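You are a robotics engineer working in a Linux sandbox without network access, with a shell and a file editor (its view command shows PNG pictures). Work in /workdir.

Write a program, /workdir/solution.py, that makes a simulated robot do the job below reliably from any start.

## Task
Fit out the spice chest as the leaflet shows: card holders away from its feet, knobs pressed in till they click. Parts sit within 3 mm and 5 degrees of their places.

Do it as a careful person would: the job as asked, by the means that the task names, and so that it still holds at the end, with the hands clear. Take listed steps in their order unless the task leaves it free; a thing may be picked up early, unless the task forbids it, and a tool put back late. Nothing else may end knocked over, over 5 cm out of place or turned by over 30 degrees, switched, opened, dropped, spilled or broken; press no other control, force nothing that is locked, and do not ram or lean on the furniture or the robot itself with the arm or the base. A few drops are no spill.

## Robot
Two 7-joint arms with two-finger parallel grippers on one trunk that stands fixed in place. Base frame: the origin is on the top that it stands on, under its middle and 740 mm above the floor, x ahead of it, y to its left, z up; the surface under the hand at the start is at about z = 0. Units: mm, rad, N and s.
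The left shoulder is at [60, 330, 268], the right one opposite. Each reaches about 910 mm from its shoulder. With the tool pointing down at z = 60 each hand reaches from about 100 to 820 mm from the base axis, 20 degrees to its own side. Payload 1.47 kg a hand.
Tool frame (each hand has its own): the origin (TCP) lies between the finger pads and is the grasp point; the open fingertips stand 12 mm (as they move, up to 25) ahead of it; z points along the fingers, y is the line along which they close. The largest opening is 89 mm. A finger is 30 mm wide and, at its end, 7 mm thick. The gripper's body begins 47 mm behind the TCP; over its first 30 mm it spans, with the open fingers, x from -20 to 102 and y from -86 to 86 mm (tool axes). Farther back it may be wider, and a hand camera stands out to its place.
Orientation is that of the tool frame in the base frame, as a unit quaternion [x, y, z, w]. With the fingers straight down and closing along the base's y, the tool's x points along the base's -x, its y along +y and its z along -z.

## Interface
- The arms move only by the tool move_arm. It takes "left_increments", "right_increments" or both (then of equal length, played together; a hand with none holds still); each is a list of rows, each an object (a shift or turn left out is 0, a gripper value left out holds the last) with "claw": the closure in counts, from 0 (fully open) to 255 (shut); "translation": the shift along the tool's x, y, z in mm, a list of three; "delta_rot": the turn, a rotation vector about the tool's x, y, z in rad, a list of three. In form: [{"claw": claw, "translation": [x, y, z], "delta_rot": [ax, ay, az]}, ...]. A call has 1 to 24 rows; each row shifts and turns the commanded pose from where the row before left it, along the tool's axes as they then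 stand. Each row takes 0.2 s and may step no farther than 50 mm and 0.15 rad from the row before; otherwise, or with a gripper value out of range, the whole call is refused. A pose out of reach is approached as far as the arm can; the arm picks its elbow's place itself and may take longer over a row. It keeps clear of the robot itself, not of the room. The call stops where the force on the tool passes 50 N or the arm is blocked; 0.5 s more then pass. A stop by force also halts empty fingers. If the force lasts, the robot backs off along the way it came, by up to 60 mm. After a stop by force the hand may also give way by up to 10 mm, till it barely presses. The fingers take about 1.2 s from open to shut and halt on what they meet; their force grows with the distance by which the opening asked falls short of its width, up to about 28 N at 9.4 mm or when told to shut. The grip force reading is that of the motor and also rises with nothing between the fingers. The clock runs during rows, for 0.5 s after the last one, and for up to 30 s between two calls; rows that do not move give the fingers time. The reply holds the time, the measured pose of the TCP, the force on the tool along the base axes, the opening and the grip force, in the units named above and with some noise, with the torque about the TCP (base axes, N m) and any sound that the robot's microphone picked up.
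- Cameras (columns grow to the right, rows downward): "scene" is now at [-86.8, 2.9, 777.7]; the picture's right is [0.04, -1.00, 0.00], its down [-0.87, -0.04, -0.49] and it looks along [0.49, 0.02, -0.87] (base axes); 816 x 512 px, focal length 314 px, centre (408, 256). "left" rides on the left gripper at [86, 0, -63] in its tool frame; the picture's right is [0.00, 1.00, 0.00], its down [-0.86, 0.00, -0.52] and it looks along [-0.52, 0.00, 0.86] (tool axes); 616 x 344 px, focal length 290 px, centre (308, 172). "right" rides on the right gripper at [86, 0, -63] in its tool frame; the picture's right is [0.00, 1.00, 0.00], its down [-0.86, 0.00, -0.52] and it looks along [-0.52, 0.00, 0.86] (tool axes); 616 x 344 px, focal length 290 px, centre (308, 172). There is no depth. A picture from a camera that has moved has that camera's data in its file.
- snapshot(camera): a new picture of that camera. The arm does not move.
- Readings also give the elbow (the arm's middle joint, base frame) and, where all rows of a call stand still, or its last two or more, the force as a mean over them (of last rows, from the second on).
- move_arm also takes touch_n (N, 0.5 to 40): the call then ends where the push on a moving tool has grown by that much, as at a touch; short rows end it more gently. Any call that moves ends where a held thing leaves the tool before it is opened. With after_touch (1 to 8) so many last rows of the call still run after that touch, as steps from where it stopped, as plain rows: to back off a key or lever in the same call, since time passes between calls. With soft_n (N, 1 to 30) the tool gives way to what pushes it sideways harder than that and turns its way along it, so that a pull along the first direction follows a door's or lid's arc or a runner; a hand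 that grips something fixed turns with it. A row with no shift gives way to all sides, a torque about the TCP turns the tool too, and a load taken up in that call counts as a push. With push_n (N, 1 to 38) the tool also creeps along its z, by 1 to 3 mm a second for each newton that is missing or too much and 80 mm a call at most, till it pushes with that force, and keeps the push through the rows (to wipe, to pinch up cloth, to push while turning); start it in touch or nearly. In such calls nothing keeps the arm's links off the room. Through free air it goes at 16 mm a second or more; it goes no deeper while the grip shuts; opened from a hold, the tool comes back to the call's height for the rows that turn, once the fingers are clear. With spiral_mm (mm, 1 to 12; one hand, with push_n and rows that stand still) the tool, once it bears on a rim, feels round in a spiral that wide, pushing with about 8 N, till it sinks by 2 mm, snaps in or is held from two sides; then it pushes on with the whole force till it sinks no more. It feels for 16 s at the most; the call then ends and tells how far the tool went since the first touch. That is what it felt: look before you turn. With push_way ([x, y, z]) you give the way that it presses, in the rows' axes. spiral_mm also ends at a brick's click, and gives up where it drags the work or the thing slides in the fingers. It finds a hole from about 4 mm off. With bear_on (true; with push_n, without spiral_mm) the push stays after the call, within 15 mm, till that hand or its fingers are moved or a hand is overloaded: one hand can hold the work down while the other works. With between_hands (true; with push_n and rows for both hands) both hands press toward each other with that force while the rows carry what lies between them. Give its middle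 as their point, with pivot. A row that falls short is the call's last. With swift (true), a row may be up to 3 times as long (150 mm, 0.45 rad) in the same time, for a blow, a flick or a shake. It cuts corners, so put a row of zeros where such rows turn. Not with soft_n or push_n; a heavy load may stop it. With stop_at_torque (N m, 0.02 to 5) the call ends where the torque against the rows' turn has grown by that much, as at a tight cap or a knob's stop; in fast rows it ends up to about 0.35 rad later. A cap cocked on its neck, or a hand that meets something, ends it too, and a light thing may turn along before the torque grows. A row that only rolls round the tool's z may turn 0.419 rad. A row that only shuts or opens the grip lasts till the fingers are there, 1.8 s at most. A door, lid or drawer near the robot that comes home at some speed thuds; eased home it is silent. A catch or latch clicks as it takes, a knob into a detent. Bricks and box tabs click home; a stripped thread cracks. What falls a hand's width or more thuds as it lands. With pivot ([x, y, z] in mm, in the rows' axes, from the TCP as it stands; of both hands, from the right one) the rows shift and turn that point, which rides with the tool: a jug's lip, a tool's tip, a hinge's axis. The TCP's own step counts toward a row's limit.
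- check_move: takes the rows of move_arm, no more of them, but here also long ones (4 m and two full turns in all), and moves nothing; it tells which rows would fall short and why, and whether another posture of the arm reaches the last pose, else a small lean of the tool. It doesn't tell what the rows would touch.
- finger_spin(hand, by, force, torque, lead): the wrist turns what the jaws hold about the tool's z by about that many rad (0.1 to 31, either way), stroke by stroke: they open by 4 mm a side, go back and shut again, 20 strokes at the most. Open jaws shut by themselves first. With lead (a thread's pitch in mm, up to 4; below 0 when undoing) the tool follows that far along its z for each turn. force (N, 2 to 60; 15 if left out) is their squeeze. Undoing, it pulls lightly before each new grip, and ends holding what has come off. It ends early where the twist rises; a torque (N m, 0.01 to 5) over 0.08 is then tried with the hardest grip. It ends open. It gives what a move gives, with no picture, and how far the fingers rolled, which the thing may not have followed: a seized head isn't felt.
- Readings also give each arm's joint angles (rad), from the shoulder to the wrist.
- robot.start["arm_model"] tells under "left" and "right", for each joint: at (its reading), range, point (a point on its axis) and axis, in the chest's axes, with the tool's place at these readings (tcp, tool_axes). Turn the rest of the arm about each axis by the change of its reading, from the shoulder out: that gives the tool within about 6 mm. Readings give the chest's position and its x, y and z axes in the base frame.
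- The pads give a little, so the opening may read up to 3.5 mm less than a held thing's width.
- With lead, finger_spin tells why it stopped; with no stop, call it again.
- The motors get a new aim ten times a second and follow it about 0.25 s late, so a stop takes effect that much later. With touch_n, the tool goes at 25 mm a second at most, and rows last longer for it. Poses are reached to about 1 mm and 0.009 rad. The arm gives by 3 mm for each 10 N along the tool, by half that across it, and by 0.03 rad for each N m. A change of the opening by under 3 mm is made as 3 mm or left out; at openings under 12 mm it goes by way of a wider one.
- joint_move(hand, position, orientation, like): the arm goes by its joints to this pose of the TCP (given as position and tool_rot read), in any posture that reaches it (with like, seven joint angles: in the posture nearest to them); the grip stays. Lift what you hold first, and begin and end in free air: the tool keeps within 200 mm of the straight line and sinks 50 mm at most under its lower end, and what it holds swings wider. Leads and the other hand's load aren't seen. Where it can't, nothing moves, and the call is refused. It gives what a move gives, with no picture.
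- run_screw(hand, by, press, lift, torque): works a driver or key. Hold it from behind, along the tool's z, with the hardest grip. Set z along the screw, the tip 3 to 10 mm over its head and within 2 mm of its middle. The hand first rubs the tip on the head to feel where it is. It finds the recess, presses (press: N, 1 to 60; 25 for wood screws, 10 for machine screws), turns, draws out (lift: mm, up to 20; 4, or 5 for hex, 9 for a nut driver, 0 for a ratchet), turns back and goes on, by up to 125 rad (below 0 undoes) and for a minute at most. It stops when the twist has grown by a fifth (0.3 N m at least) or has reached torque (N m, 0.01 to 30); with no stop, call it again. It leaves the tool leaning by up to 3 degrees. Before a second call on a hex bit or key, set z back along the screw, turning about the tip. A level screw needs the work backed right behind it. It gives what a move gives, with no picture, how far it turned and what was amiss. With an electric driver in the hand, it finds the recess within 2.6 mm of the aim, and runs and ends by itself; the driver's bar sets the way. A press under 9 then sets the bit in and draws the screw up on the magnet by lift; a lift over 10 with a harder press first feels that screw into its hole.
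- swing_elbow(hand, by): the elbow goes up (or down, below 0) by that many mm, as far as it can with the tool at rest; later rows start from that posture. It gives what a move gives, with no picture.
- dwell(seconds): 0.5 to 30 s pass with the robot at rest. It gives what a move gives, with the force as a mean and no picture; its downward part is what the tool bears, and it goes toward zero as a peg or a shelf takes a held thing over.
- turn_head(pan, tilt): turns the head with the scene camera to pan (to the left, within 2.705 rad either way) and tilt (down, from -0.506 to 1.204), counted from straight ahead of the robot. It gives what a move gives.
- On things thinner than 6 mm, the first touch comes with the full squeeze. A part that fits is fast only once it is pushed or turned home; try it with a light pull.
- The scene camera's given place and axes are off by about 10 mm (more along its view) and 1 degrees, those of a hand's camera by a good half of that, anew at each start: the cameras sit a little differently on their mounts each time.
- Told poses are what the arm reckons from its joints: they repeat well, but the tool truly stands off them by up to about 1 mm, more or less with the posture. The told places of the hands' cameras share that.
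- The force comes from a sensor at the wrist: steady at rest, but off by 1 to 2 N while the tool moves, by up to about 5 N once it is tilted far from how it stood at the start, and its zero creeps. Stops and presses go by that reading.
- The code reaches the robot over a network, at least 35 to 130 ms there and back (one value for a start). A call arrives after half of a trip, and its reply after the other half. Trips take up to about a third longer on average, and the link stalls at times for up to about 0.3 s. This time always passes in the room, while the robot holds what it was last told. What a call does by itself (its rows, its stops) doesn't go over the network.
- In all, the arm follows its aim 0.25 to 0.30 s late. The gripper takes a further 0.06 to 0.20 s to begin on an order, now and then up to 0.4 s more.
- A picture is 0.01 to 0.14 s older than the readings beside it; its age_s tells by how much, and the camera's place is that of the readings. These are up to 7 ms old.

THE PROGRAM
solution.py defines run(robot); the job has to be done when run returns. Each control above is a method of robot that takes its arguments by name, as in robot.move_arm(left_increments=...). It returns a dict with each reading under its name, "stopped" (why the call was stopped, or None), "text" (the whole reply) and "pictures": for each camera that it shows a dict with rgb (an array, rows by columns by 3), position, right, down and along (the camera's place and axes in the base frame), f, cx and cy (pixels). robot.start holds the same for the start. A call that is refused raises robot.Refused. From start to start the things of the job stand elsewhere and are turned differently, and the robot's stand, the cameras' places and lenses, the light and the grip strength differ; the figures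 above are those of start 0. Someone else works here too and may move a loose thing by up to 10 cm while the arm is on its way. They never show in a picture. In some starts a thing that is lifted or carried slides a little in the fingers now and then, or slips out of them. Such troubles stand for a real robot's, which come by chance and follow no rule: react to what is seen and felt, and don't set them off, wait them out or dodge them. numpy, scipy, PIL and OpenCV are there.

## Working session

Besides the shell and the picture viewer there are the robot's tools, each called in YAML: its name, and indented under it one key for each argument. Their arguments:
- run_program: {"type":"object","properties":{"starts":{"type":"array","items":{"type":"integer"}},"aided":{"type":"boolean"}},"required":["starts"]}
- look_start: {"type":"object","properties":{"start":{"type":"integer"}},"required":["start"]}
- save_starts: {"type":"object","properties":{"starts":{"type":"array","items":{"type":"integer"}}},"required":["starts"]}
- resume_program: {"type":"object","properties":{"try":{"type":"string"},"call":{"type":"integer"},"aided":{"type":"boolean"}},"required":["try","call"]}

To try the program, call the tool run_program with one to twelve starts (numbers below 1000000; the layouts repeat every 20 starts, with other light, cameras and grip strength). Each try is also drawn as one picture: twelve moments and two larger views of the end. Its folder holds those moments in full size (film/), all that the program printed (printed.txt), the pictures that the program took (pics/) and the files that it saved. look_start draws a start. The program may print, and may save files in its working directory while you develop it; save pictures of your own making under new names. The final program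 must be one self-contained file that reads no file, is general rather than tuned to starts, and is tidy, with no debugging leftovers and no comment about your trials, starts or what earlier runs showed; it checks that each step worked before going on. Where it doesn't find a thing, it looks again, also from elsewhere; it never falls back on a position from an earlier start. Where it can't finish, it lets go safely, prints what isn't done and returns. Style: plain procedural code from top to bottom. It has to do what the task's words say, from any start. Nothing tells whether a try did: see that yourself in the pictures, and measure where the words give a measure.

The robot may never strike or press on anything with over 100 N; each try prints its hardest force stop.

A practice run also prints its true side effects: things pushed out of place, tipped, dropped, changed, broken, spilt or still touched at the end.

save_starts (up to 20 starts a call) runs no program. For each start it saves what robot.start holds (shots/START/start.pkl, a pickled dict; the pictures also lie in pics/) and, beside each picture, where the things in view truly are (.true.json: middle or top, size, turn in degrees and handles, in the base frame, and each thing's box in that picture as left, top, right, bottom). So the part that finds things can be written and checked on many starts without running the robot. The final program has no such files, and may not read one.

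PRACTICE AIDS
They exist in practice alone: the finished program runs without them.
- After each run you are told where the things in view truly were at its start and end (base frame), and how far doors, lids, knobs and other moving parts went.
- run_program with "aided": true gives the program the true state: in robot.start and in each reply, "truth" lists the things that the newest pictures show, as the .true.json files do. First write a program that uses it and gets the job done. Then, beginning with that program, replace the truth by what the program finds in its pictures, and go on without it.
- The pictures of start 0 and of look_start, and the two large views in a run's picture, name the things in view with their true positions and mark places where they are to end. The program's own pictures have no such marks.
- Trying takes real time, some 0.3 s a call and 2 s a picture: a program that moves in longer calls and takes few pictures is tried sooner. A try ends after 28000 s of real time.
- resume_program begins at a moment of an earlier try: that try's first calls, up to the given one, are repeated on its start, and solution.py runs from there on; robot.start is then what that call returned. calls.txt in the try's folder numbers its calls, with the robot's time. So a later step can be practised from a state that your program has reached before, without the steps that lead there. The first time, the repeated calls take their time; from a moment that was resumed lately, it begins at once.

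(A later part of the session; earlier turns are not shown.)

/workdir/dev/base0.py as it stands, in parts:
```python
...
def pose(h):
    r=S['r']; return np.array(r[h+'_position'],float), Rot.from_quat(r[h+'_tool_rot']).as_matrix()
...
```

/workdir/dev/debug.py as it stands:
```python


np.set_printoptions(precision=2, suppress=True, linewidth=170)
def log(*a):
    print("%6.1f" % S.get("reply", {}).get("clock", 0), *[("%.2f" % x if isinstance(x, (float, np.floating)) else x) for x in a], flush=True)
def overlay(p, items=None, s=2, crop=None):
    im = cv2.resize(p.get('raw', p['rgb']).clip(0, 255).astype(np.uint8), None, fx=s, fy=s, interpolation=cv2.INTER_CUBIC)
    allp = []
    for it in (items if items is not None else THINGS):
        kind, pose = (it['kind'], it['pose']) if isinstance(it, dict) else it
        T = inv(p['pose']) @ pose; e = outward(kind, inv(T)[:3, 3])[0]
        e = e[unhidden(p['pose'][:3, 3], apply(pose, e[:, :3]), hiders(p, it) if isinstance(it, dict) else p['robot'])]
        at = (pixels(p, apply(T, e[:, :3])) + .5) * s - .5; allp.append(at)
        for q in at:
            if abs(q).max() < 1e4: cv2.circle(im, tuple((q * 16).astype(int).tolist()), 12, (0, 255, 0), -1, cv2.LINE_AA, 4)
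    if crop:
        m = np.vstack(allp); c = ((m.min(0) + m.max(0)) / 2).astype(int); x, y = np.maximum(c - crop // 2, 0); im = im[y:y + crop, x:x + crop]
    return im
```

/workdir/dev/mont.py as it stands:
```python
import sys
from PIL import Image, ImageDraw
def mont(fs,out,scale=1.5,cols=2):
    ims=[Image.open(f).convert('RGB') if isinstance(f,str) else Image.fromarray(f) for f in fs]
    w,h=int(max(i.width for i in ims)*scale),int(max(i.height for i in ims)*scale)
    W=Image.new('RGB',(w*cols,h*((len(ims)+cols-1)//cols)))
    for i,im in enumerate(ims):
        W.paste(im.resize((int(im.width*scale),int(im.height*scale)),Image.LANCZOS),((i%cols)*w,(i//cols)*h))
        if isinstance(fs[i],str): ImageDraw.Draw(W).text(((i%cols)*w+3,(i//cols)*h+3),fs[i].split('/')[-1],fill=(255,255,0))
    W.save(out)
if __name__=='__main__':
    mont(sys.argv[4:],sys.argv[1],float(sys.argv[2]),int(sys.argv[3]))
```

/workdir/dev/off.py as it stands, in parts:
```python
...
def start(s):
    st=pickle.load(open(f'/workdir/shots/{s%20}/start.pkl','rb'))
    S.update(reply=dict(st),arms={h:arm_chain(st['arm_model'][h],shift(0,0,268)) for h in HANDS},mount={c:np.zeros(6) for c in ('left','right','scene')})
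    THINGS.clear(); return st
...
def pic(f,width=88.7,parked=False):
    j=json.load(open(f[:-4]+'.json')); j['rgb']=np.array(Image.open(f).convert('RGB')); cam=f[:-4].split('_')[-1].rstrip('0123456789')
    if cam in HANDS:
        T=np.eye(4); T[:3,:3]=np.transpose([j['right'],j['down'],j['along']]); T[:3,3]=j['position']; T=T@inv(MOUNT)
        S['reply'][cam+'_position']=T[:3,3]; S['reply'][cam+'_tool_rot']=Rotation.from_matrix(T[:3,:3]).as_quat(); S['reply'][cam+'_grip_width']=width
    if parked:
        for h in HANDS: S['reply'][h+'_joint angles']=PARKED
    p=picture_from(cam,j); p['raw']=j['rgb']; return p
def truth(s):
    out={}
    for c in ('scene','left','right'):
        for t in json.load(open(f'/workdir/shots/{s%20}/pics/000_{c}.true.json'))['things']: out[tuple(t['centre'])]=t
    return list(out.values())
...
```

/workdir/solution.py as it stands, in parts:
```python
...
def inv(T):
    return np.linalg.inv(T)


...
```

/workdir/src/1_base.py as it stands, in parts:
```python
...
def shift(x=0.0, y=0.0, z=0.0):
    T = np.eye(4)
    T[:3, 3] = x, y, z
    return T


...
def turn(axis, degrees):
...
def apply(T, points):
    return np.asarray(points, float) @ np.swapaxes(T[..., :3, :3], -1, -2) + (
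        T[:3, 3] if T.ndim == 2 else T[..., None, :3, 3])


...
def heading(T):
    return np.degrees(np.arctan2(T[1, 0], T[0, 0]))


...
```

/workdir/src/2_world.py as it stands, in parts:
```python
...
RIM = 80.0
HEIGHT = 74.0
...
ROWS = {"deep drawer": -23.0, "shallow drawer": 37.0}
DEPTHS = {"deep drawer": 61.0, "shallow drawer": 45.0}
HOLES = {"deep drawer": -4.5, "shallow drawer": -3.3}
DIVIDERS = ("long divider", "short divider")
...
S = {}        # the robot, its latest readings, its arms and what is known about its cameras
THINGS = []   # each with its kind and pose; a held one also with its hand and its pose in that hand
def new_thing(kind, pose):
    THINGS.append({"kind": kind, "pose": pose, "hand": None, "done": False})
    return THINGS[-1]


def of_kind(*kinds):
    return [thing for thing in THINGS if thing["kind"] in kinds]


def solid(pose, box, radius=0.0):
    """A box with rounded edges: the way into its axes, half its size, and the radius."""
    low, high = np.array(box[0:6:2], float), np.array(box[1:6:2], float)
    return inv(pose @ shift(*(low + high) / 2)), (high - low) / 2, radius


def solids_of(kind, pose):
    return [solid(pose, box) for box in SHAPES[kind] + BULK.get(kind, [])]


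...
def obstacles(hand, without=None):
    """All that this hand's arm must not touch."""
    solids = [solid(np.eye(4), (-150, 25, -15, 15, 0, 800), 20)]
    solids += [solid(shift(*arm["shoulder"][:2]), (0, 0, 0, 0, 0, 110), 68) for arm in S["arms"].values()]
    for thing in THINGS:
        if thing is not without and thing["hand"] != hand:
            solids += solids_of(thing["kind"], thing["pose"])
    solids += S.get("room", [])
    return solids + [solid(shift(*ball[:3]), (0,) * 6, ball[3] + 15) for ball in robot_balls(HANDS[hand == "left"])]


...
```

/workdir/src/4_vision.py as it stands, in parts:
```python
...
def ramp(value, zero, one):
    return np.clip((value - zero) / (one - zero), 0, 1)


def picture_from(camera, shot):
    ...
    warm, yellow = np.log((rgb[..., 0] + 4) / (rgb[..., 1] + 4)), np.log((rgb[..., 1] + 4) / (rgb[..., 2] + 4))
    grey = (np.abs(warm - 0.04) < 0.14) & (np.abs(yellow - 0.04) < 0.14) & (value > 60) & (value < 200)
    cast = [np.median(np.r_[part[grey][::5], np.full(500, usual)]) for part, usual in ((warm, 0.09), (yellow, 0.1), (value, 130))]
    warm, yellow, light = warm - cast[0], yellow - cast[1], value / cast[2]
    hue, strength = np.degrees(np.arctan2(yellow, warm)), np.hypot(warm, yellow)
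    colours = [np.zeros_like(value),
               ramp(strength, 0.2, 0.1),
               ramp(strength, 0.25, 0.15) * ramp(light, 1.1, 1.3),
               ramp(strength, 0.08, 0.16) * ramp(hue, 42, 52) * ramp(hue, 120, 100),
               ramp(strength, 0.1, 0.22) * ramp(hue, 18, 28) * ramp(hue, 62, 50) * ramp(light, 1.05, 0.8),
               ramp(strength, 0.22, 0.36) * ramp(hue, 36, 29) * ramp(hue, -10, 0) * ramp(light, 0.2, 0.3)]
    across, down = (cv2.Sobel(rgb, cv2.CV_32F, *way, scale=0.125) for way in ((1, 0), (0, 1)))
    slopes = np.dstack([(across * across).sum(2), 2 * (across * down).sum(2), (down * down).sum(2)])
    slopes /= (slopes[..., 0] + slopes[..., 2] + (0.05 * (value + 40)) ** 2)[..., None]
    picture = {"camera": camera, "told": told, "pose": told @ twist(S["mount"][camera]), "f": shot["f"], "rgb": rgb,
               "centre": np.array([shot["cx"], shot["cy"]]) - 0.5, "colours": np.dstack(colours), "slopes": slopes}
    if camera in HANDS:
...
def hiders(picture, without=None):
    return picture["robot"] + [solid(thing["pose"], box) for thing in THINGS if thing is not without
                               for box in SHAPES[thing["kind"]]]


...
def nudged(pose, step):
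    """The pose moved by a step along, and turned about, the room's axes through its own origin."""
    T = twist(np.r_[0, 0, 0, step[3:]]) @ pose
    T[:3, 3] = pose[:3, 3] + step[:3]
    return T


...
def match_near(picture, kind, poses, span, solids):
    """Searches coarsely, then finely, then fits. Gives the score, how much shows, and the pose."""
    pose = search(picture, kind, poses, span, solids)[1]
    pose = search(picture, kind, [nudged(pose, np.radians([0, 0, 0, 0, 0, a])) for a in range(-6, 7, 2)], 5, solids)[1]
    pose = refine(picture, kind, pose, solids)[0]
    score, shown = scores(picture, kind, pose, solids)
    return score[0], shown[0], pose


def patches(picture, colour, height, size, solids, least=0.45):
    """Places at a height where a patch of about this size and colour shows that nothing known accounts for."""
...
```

```bash
cd /workdir && python3 - <<'E'
from PIL import Image
import numpy as np,sys
sys.path.insert(0,'dev')
from mont import mont
def crop(f,x,y,w=150,h=110,s=4,g=0.7):
    im=Image.open(f).convert('RGB').crop((x,y,x+w,y+h)).resize((w*s,h*s),Image.BICUBIC)
    return (255*(np.array(im)/255)**g).astype(np.uint8)
mont([crop('runs/010_start0/pics/019_left.png',160,0),crop('runs/010_start0/pics/019_left.png',280,0),crop('runs/005_start0/pics/016_left.png',0,160),
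crop('runs/005_start0/pics/011_left.png',215,234),crop('runs/005_start0/pics/011_left.png',215,30),crop('runs/014_start0/pics/038_left.png',240,90),
crop('runs/005_start0/pics/032_right.png',260,130,100,73,6),crop('runs/005_start0/pics/034_right.png',260,135,100,73,6),crop('runs/005_start0/pics/036_right.png',260,135,100,73,6)],'pics/a.png',1,3)
E
```

```text
(no output)
```

View /workdir/pics/a.png

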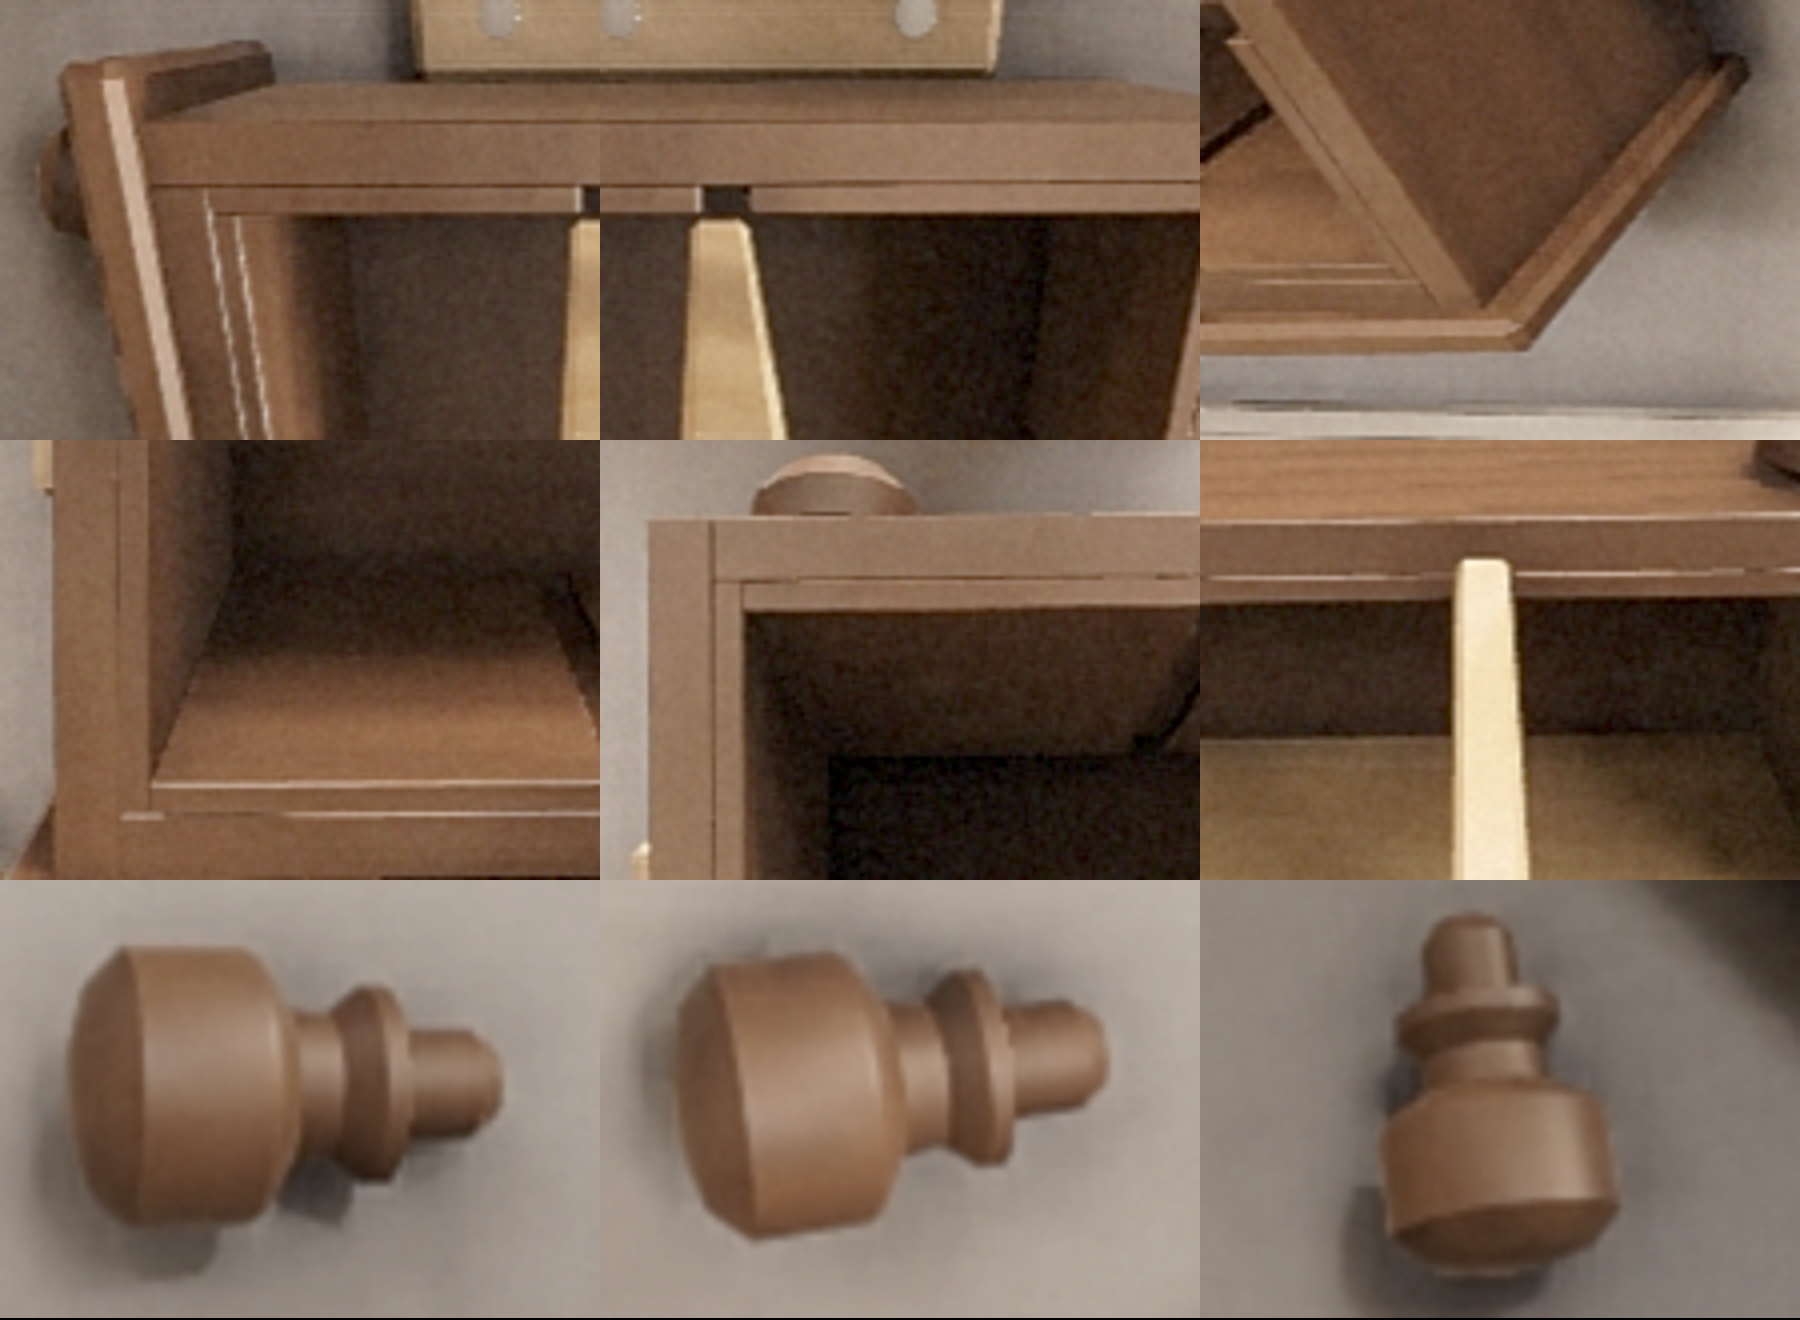

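```bash
cd /workdir && python3 - <<'E'
s=open('/workdir/src/2_world.py').read()
a=s.index('HOLES = {'); b=s.index('S = {}')
s=s[:a]+'''HOLE = -4.0   # where a drawer's knob goes, from the middle of its front toward the card holder
DIVIDERS = ("long divider", "short divider")
DRAWERS = tuple(ROWS)
# The knob's outline from its tip to its crown: height above the shoulder it seats on, and radius.
KNOB = np.array([(-8, 0), (-8, 2.3), (-6.2, 3.8), (0, 3.8), (0, 7), (1.7, 7), (3.8, 5), (6.8, 5), (9.8, 9.5),
                 (18.3, 9.5), (21, 5.5), (22, 0)], float)
KNOB_HEAD = 14.0
RACK_SLOTS = (-65.0, 0.0, 65.0)
BLOCK_HOLES = [(x, y, 18.0) for x in (-42, 0, 42) for y in (-21, 21)]


def drawer_boxes(depth):
    y = depth / 2
    return [(-26.5, 26.5, -y, y, -10, 0, "red"), (-26.25, 26.25, 0.25 - y, y - 2.5, -HEIGHT, -10, "wood")]


def chest_boxes():
    boxes = [(-98, 98, -65, 71, 0, 6), (-98, 98, -65, -57.5, 0, RIM), (-98, 98, 63.5, 71, 0, RIM),
             (-98, -90.5, -65, 71, 0, RIM), (90.5, 98, -65, 71, 0, RIM)]
    for x0, x1 in ((-91, -33.5), (-26.5, 26.5), (33.5, 91)):
        boxes += [(x0, x1, -58, -54, 0, RIM), (x0, x1, 60, 64, 0, RIM)]
    for y0, y1 in ((-58, 7.5), (14.5, 64)):
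        boxes += [(-91, -87, y0, y1, 0, RIM), (87, 91, y0, y1, 0, RIM)]
    return [box + ("dark",) for box in boxes]


# Each thing as boxes (x from, to, y from, to, z from, to, colour). The origin of a divider or a drawer is the
# middle of its top. The chest's y runs away from its feet, a drawer's y toward its card holder.
SHAPES = {
    "chest": chest_boxes(),
    "long divider": [(-90, 90, -2.8, 2.8, -HEIGHT, -37, "wood")] + [
        (x0, x1, -2.8, 2.8, -38, 0, "wood") for x0, x1 in ((-90, -33.4), (-26.6, 26.6), (33.4, 90))],
    "short divider": [(-60, 60, -2.8, 2.8, -37, 0, "wood")] + [
        (x0, x1, -2.8, 2.8, -HEIGHT, -36, "wood") for x0, x1 in ((-60, 4.6), (11.4, 60))],
    "deep drawer": drawer_boxes(DEPTHS["deep drawer"]),
    "shallow drawer": drawer_boxes(DEPTHS["shallow drawer"]),
    "knob": [(-7.5, 7.5, -7.5, 7.5, 0, 21, "dark"), (-3, 3, -3, 3, -7, 0, "dark")],
    "rack": [(-99, 99, -85, 85, 0, 6, "wood")],
    "full rack": [(-99, 99, -85, 85, 0, 6, "wood")] + [(-60, 60, y - 3, y + 3, 5, RIM, "wood") for y in RACK_SLOTS],
    "block": [(-65, 65, -42, 42, 0, 18, "wood")],
    "leaflet": [(-220, 220, 0, 300, -3, 0, "white")],
    "back board": [(-730, 730, 0, 18, 0, 385, "wood")],
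}
BORES = {"block": [(*hole, 4.5) for hole in BLOCK_HOLES], **{kind: [(0, HOLE, 0, 4.1)] for kind in DRAWERS}}
# What else belongs to a thing: the chest's top board, feet and cleats, the rack's posts, the leaflet's prop.
BULK = {
    "chest": [(-105, 105, 71, 79, 0, 84), (-83, -58, -79, -65, 0, 78), (58, 83, -79, -65, 0, 78),
              (-116, -98, -42, 42, 0, 22), (98, 116, -42, 42, 0, 22), (-42, 42, -83, -65, 0, 22), (-42, 42, 79, 97, 0, 22)],
    "rack": [(x - 12, x + 12, y + s - 5, y + s + 5, 0, 26) for x in (-43, 43) for y in RACK_SLOTS for s in (-9, 9)],
    "leaflet": [(-220, 220, 0, 300, -170, -3)],
    "back board": [(-2000, 2000, 1, 18, 0, 400)],
}

'''+s[b:]
s=s.replace('''    solids += S.get("room", [])\n''','')
open('/workdir/src/2_world.py','w').write(s)
s=open('/workdir/src/4_vision.py').read()
s=s.replace('''    return picture["robot"] + [solid(thing["pose"], box) for thing in THINGS if thing is not without
                               for box in SHAPES[thing["kind"]]]''','''    return picture["robot"] + [one for thing in THINGS if thing is not without for one in solids_of(thing["kind"], thing["pose"])]''')
s=s.replace('''ramp(strength, 0.08, 0.16) * ramp(hue, 42, 52) * ramp(hue, 120, 100),''','''np.maximum(ramp(strength, 0.08, 0.16) * ramp(hue, 42, 52) * ramp(hue, 120, 100),
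                          ramp(light, 1.25, 1.4) * ramp(yellow - warm, 0.03, 0.08)),''')
s+='''

def turns(pose, degrees):
    return [nudged(pose, np.radians([0, 0, 0, 0, 0, angle])) for angle in degrees]
'''
s=s.replace("[nudged(pose, np.radians([0, 0, 0, 0, 0, a])) for a in range(-6, 7, 2)]","turns(pose, range(-6, 7, 2))")
open('/workdir/src/4_vision.py','w').write(s)
E
cat > src/5_finding.py <<'E'


# ---------------------------------------------------------------- finding things

LEANING = turn("x", 62)                                   # the leaflet on its prop
LYING = shift(-KNOB_HEAD * 0.97, 0, 6.8) @ turn("y", 76)  # a knob on its side, its head over the origin


def best_at(picture, kind, places, rest, degrees, span):
    """The best match for a kind near any of the places: score, how much shows, and pose."""
    solids = hiders(picture)
    matches = [match_near(picture, kind, turns(shift(*place[:2]) @ rest, degrees), span, solids) for place in places]
    return max(matches, key=lambda match: match[0], default=(0.0, 0.0, None))


def near(places, pose, distance):
    return [place for place in places if np.linalg.norm(place[:2] - pose[:2, 3]) < distance]


def find_fixture(picture, kind):
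    """Looks for the chest, or for one of the things that stand round it."""
    if kind == "chest":
        places = near(patches(picture, "dark", 60, 130, hiders(picture)), np.eye(4), 750)[:3]
        return best_at(picture, kind, places, np.eye(4), range(0, 180, 10), 36)
    chest = of_kind("chest")[0]["pose"]
    square = np.arange(0, 180, 90) + heading(chest)
    if kind == "leaflet":
        places = near(patches(picture, "white", 130, 200, hiders(picture), 0.25), chest, 500)[:2]
        facing = [heading(chest) + 180 * (apply(inv(chest), place)[1] < 0) for place in places]
        matches = [best_at(picture, kind, [place - 70 * turn("z", angle)[:3, 1]], LEANING, angle + np.arange(-15, 16, 5), 110)
                   for place, angle in zip(places, facing)]
        return max(matches, key=lambda match: match[0], default=(0.0, 0.0, None))
    if kind == "back board":
        leaflet = apply(inv(chest), of_kind("leaflet")[0]["pose"][:3, 3])
        behind = chest @ turn("z", 180 * (leaflet[1] < 0)) @ shift(0, abs(leaflet[1]) + 255)
        return best_at(picture, kind, [behind[:3, 3]], np.eye(4), [heading(behind)], 50)
    height, size = (30, 120) if kind == "full rack" else (18, 70)
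    places = near(patches(picture, "wood", height, size, hiders(picture)), chest, 500)[:8]
    return best_at(picture, kind, places, np.eye(4), square, 0.45 * size)
E
cat > dev/t2.py <<'E'
exec(open('/workdir/dev/off.py').read())
ims=[]
L=[(0,'/workdir/runs/008_start0/pics/005_scene.png',1),(10,'/workdir/runs/008_start10/pics/005_scene.png',1),(6,'/workdir/runs/008_start6/pics/005_scene.png',1)]+[(s,f'/workdir/shots/{s}/pics/000_scene.png',0) for s in (1,2,4)]
for s,f,pk in L:
    start(s); p=pic(f,parked=pk)
    ch=[t for t in truth(s) if 'chest' in t['name']][0]; C=shift(*ch['centre'][:2])@turn('z',ch['yaw'])
    for kind in ('chest','leaflet','back board','full rack','block'):
        t=time.time(); sc,sh,T=find_fixture(p,kind)
        if T is None: print(s,kind,'none'); continue
        print(s,kind,round(sc,2),round(sh,2),(inv(C)@T)[:3,3],round(heading(inv(C)@T),1),round(time.time()-t,1)); new_thing(kind,T)
    ims.append(overlay(p,None,1.15))
mont(ims,'/workdir/pics/a.png',1,2)
E
python3 dev/t2.py
```

```text
0 chest 0.81 1.0 [ -2.09 -10.1    0.  ] -179.8 0.5
0 leaflet noneTraceback (most recent call last):
  File "/workdir/dev/t2.py", line 8, in <module>
    t=time.time(); sc,sh,T=find_fixture(p,kind)
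                           ~~~~~~~~~~~~^^^^^^^^
  File "/workdir/src/5_finding.py", line 34, in find_fixture
    leaflet = apply(inv(chest), of_kind("leaflet")[0]["pose"][:3, 3])
                                ~~~~~~~~~~~~~~~~~~^^^
IndexError: list index out of range
```

View /workdir/pics/a.png

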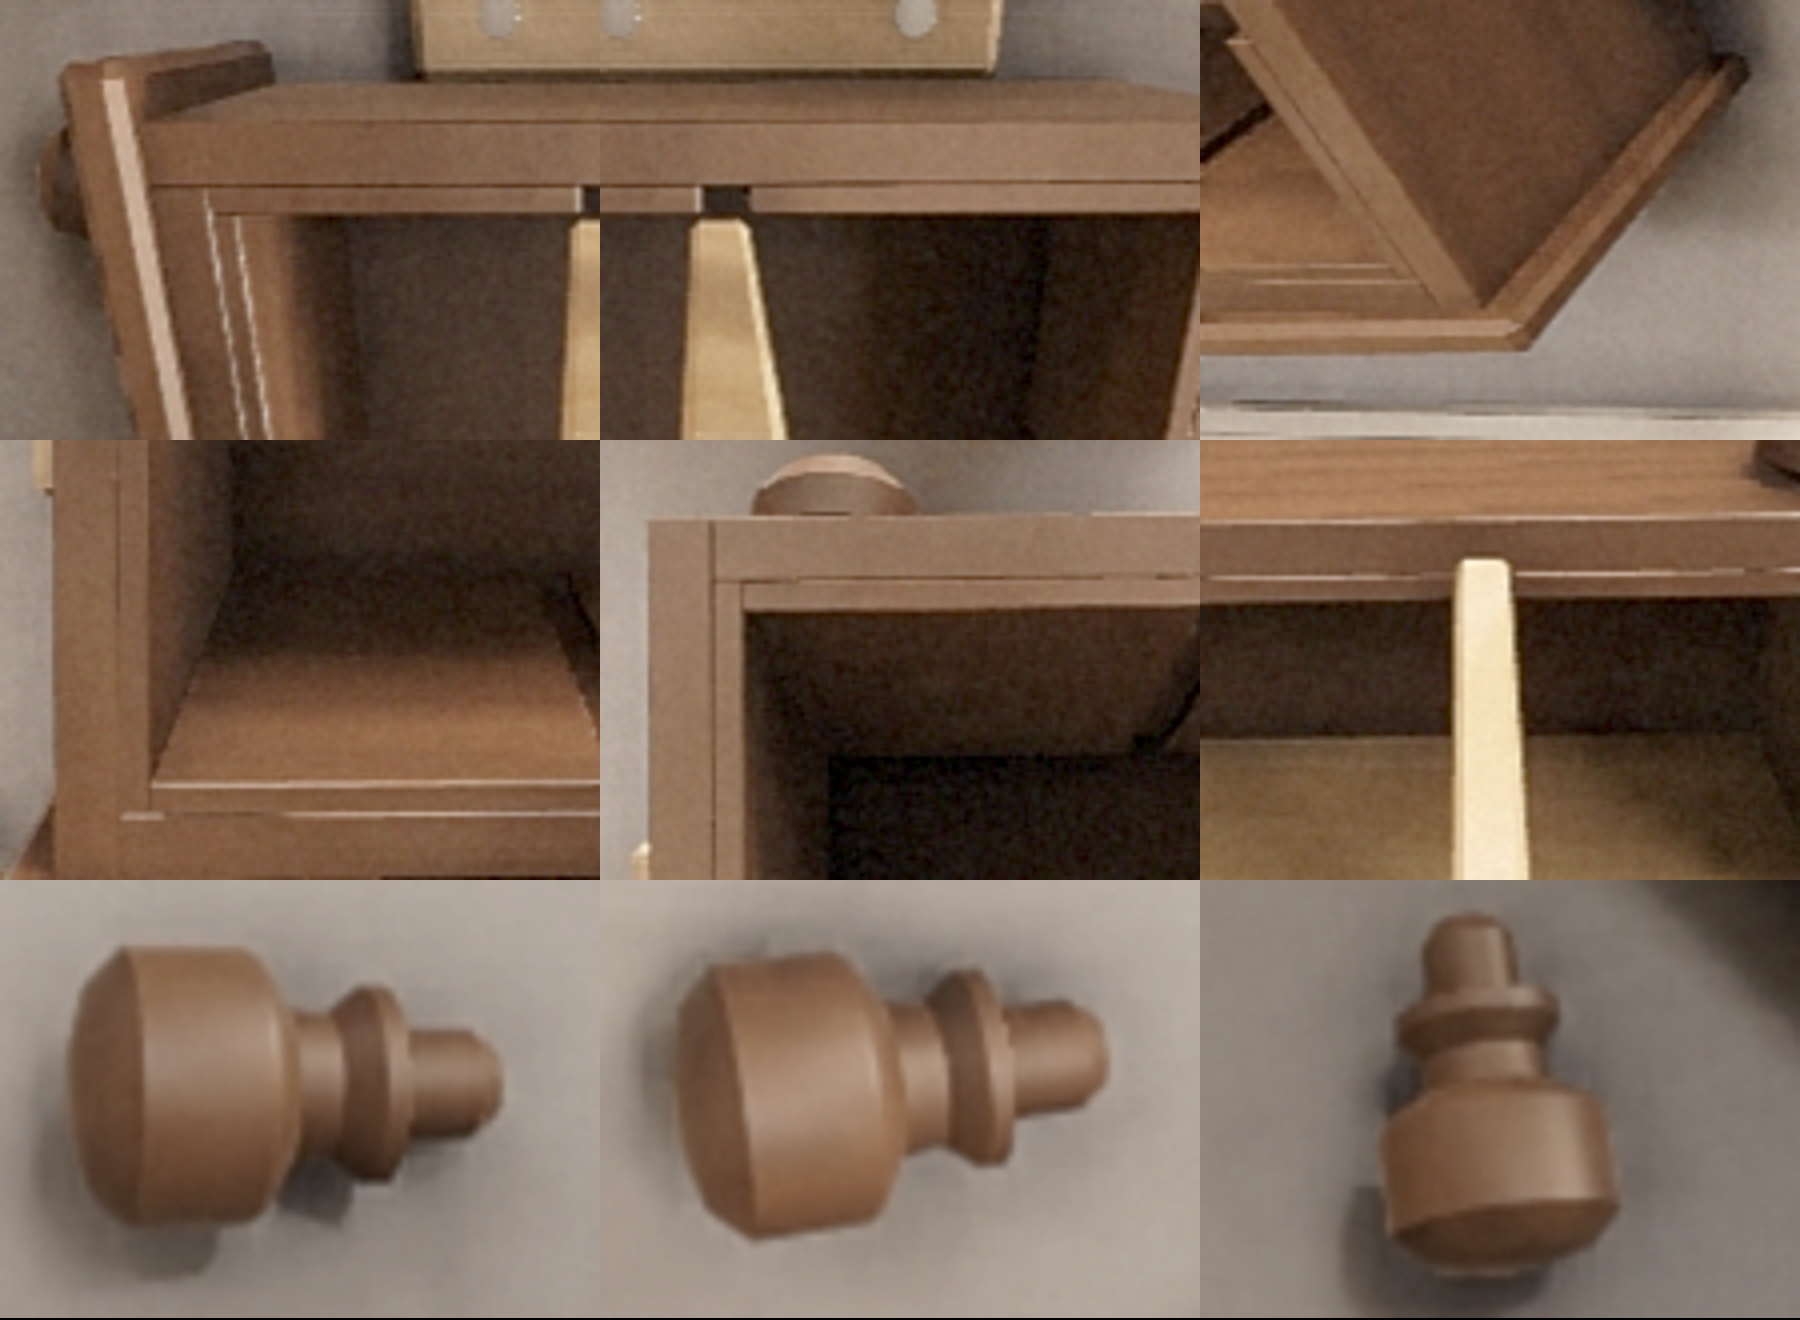

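```bash
cd /workdir && cat > dev/t3.py <<'E'
exec(open('/workdir/dev/off.py').read())
pal=np.array([[0,0,0],[90,90,90],[255,255,255],[255,220,0],[0,90,255],[255,0,0]])
ims=[]
for s,f in ((0,'runs/008_start0/pics/005_scene.png'),(10,'runs/008_start10/pics/005_scene.png'),(6,'runs/008_start6/pics/005_scene.png'),(0,'runs/005_start0/pics/024_left.png'),(0,'runs/005_start0/pics/029_right.png'),(3,'shots/3/pics/000_left.png')):
    start(s); p=pic(f,parked=1); im=(p['colours']@pal).clip(0,255).astype(np.uint8); ims.append(im[60:404,100:716] if 'scene' in f else im)
mont(ims,'pics/a.png',.9,3)
E
python3 dev/t3.py
```

```text
(no output)
```

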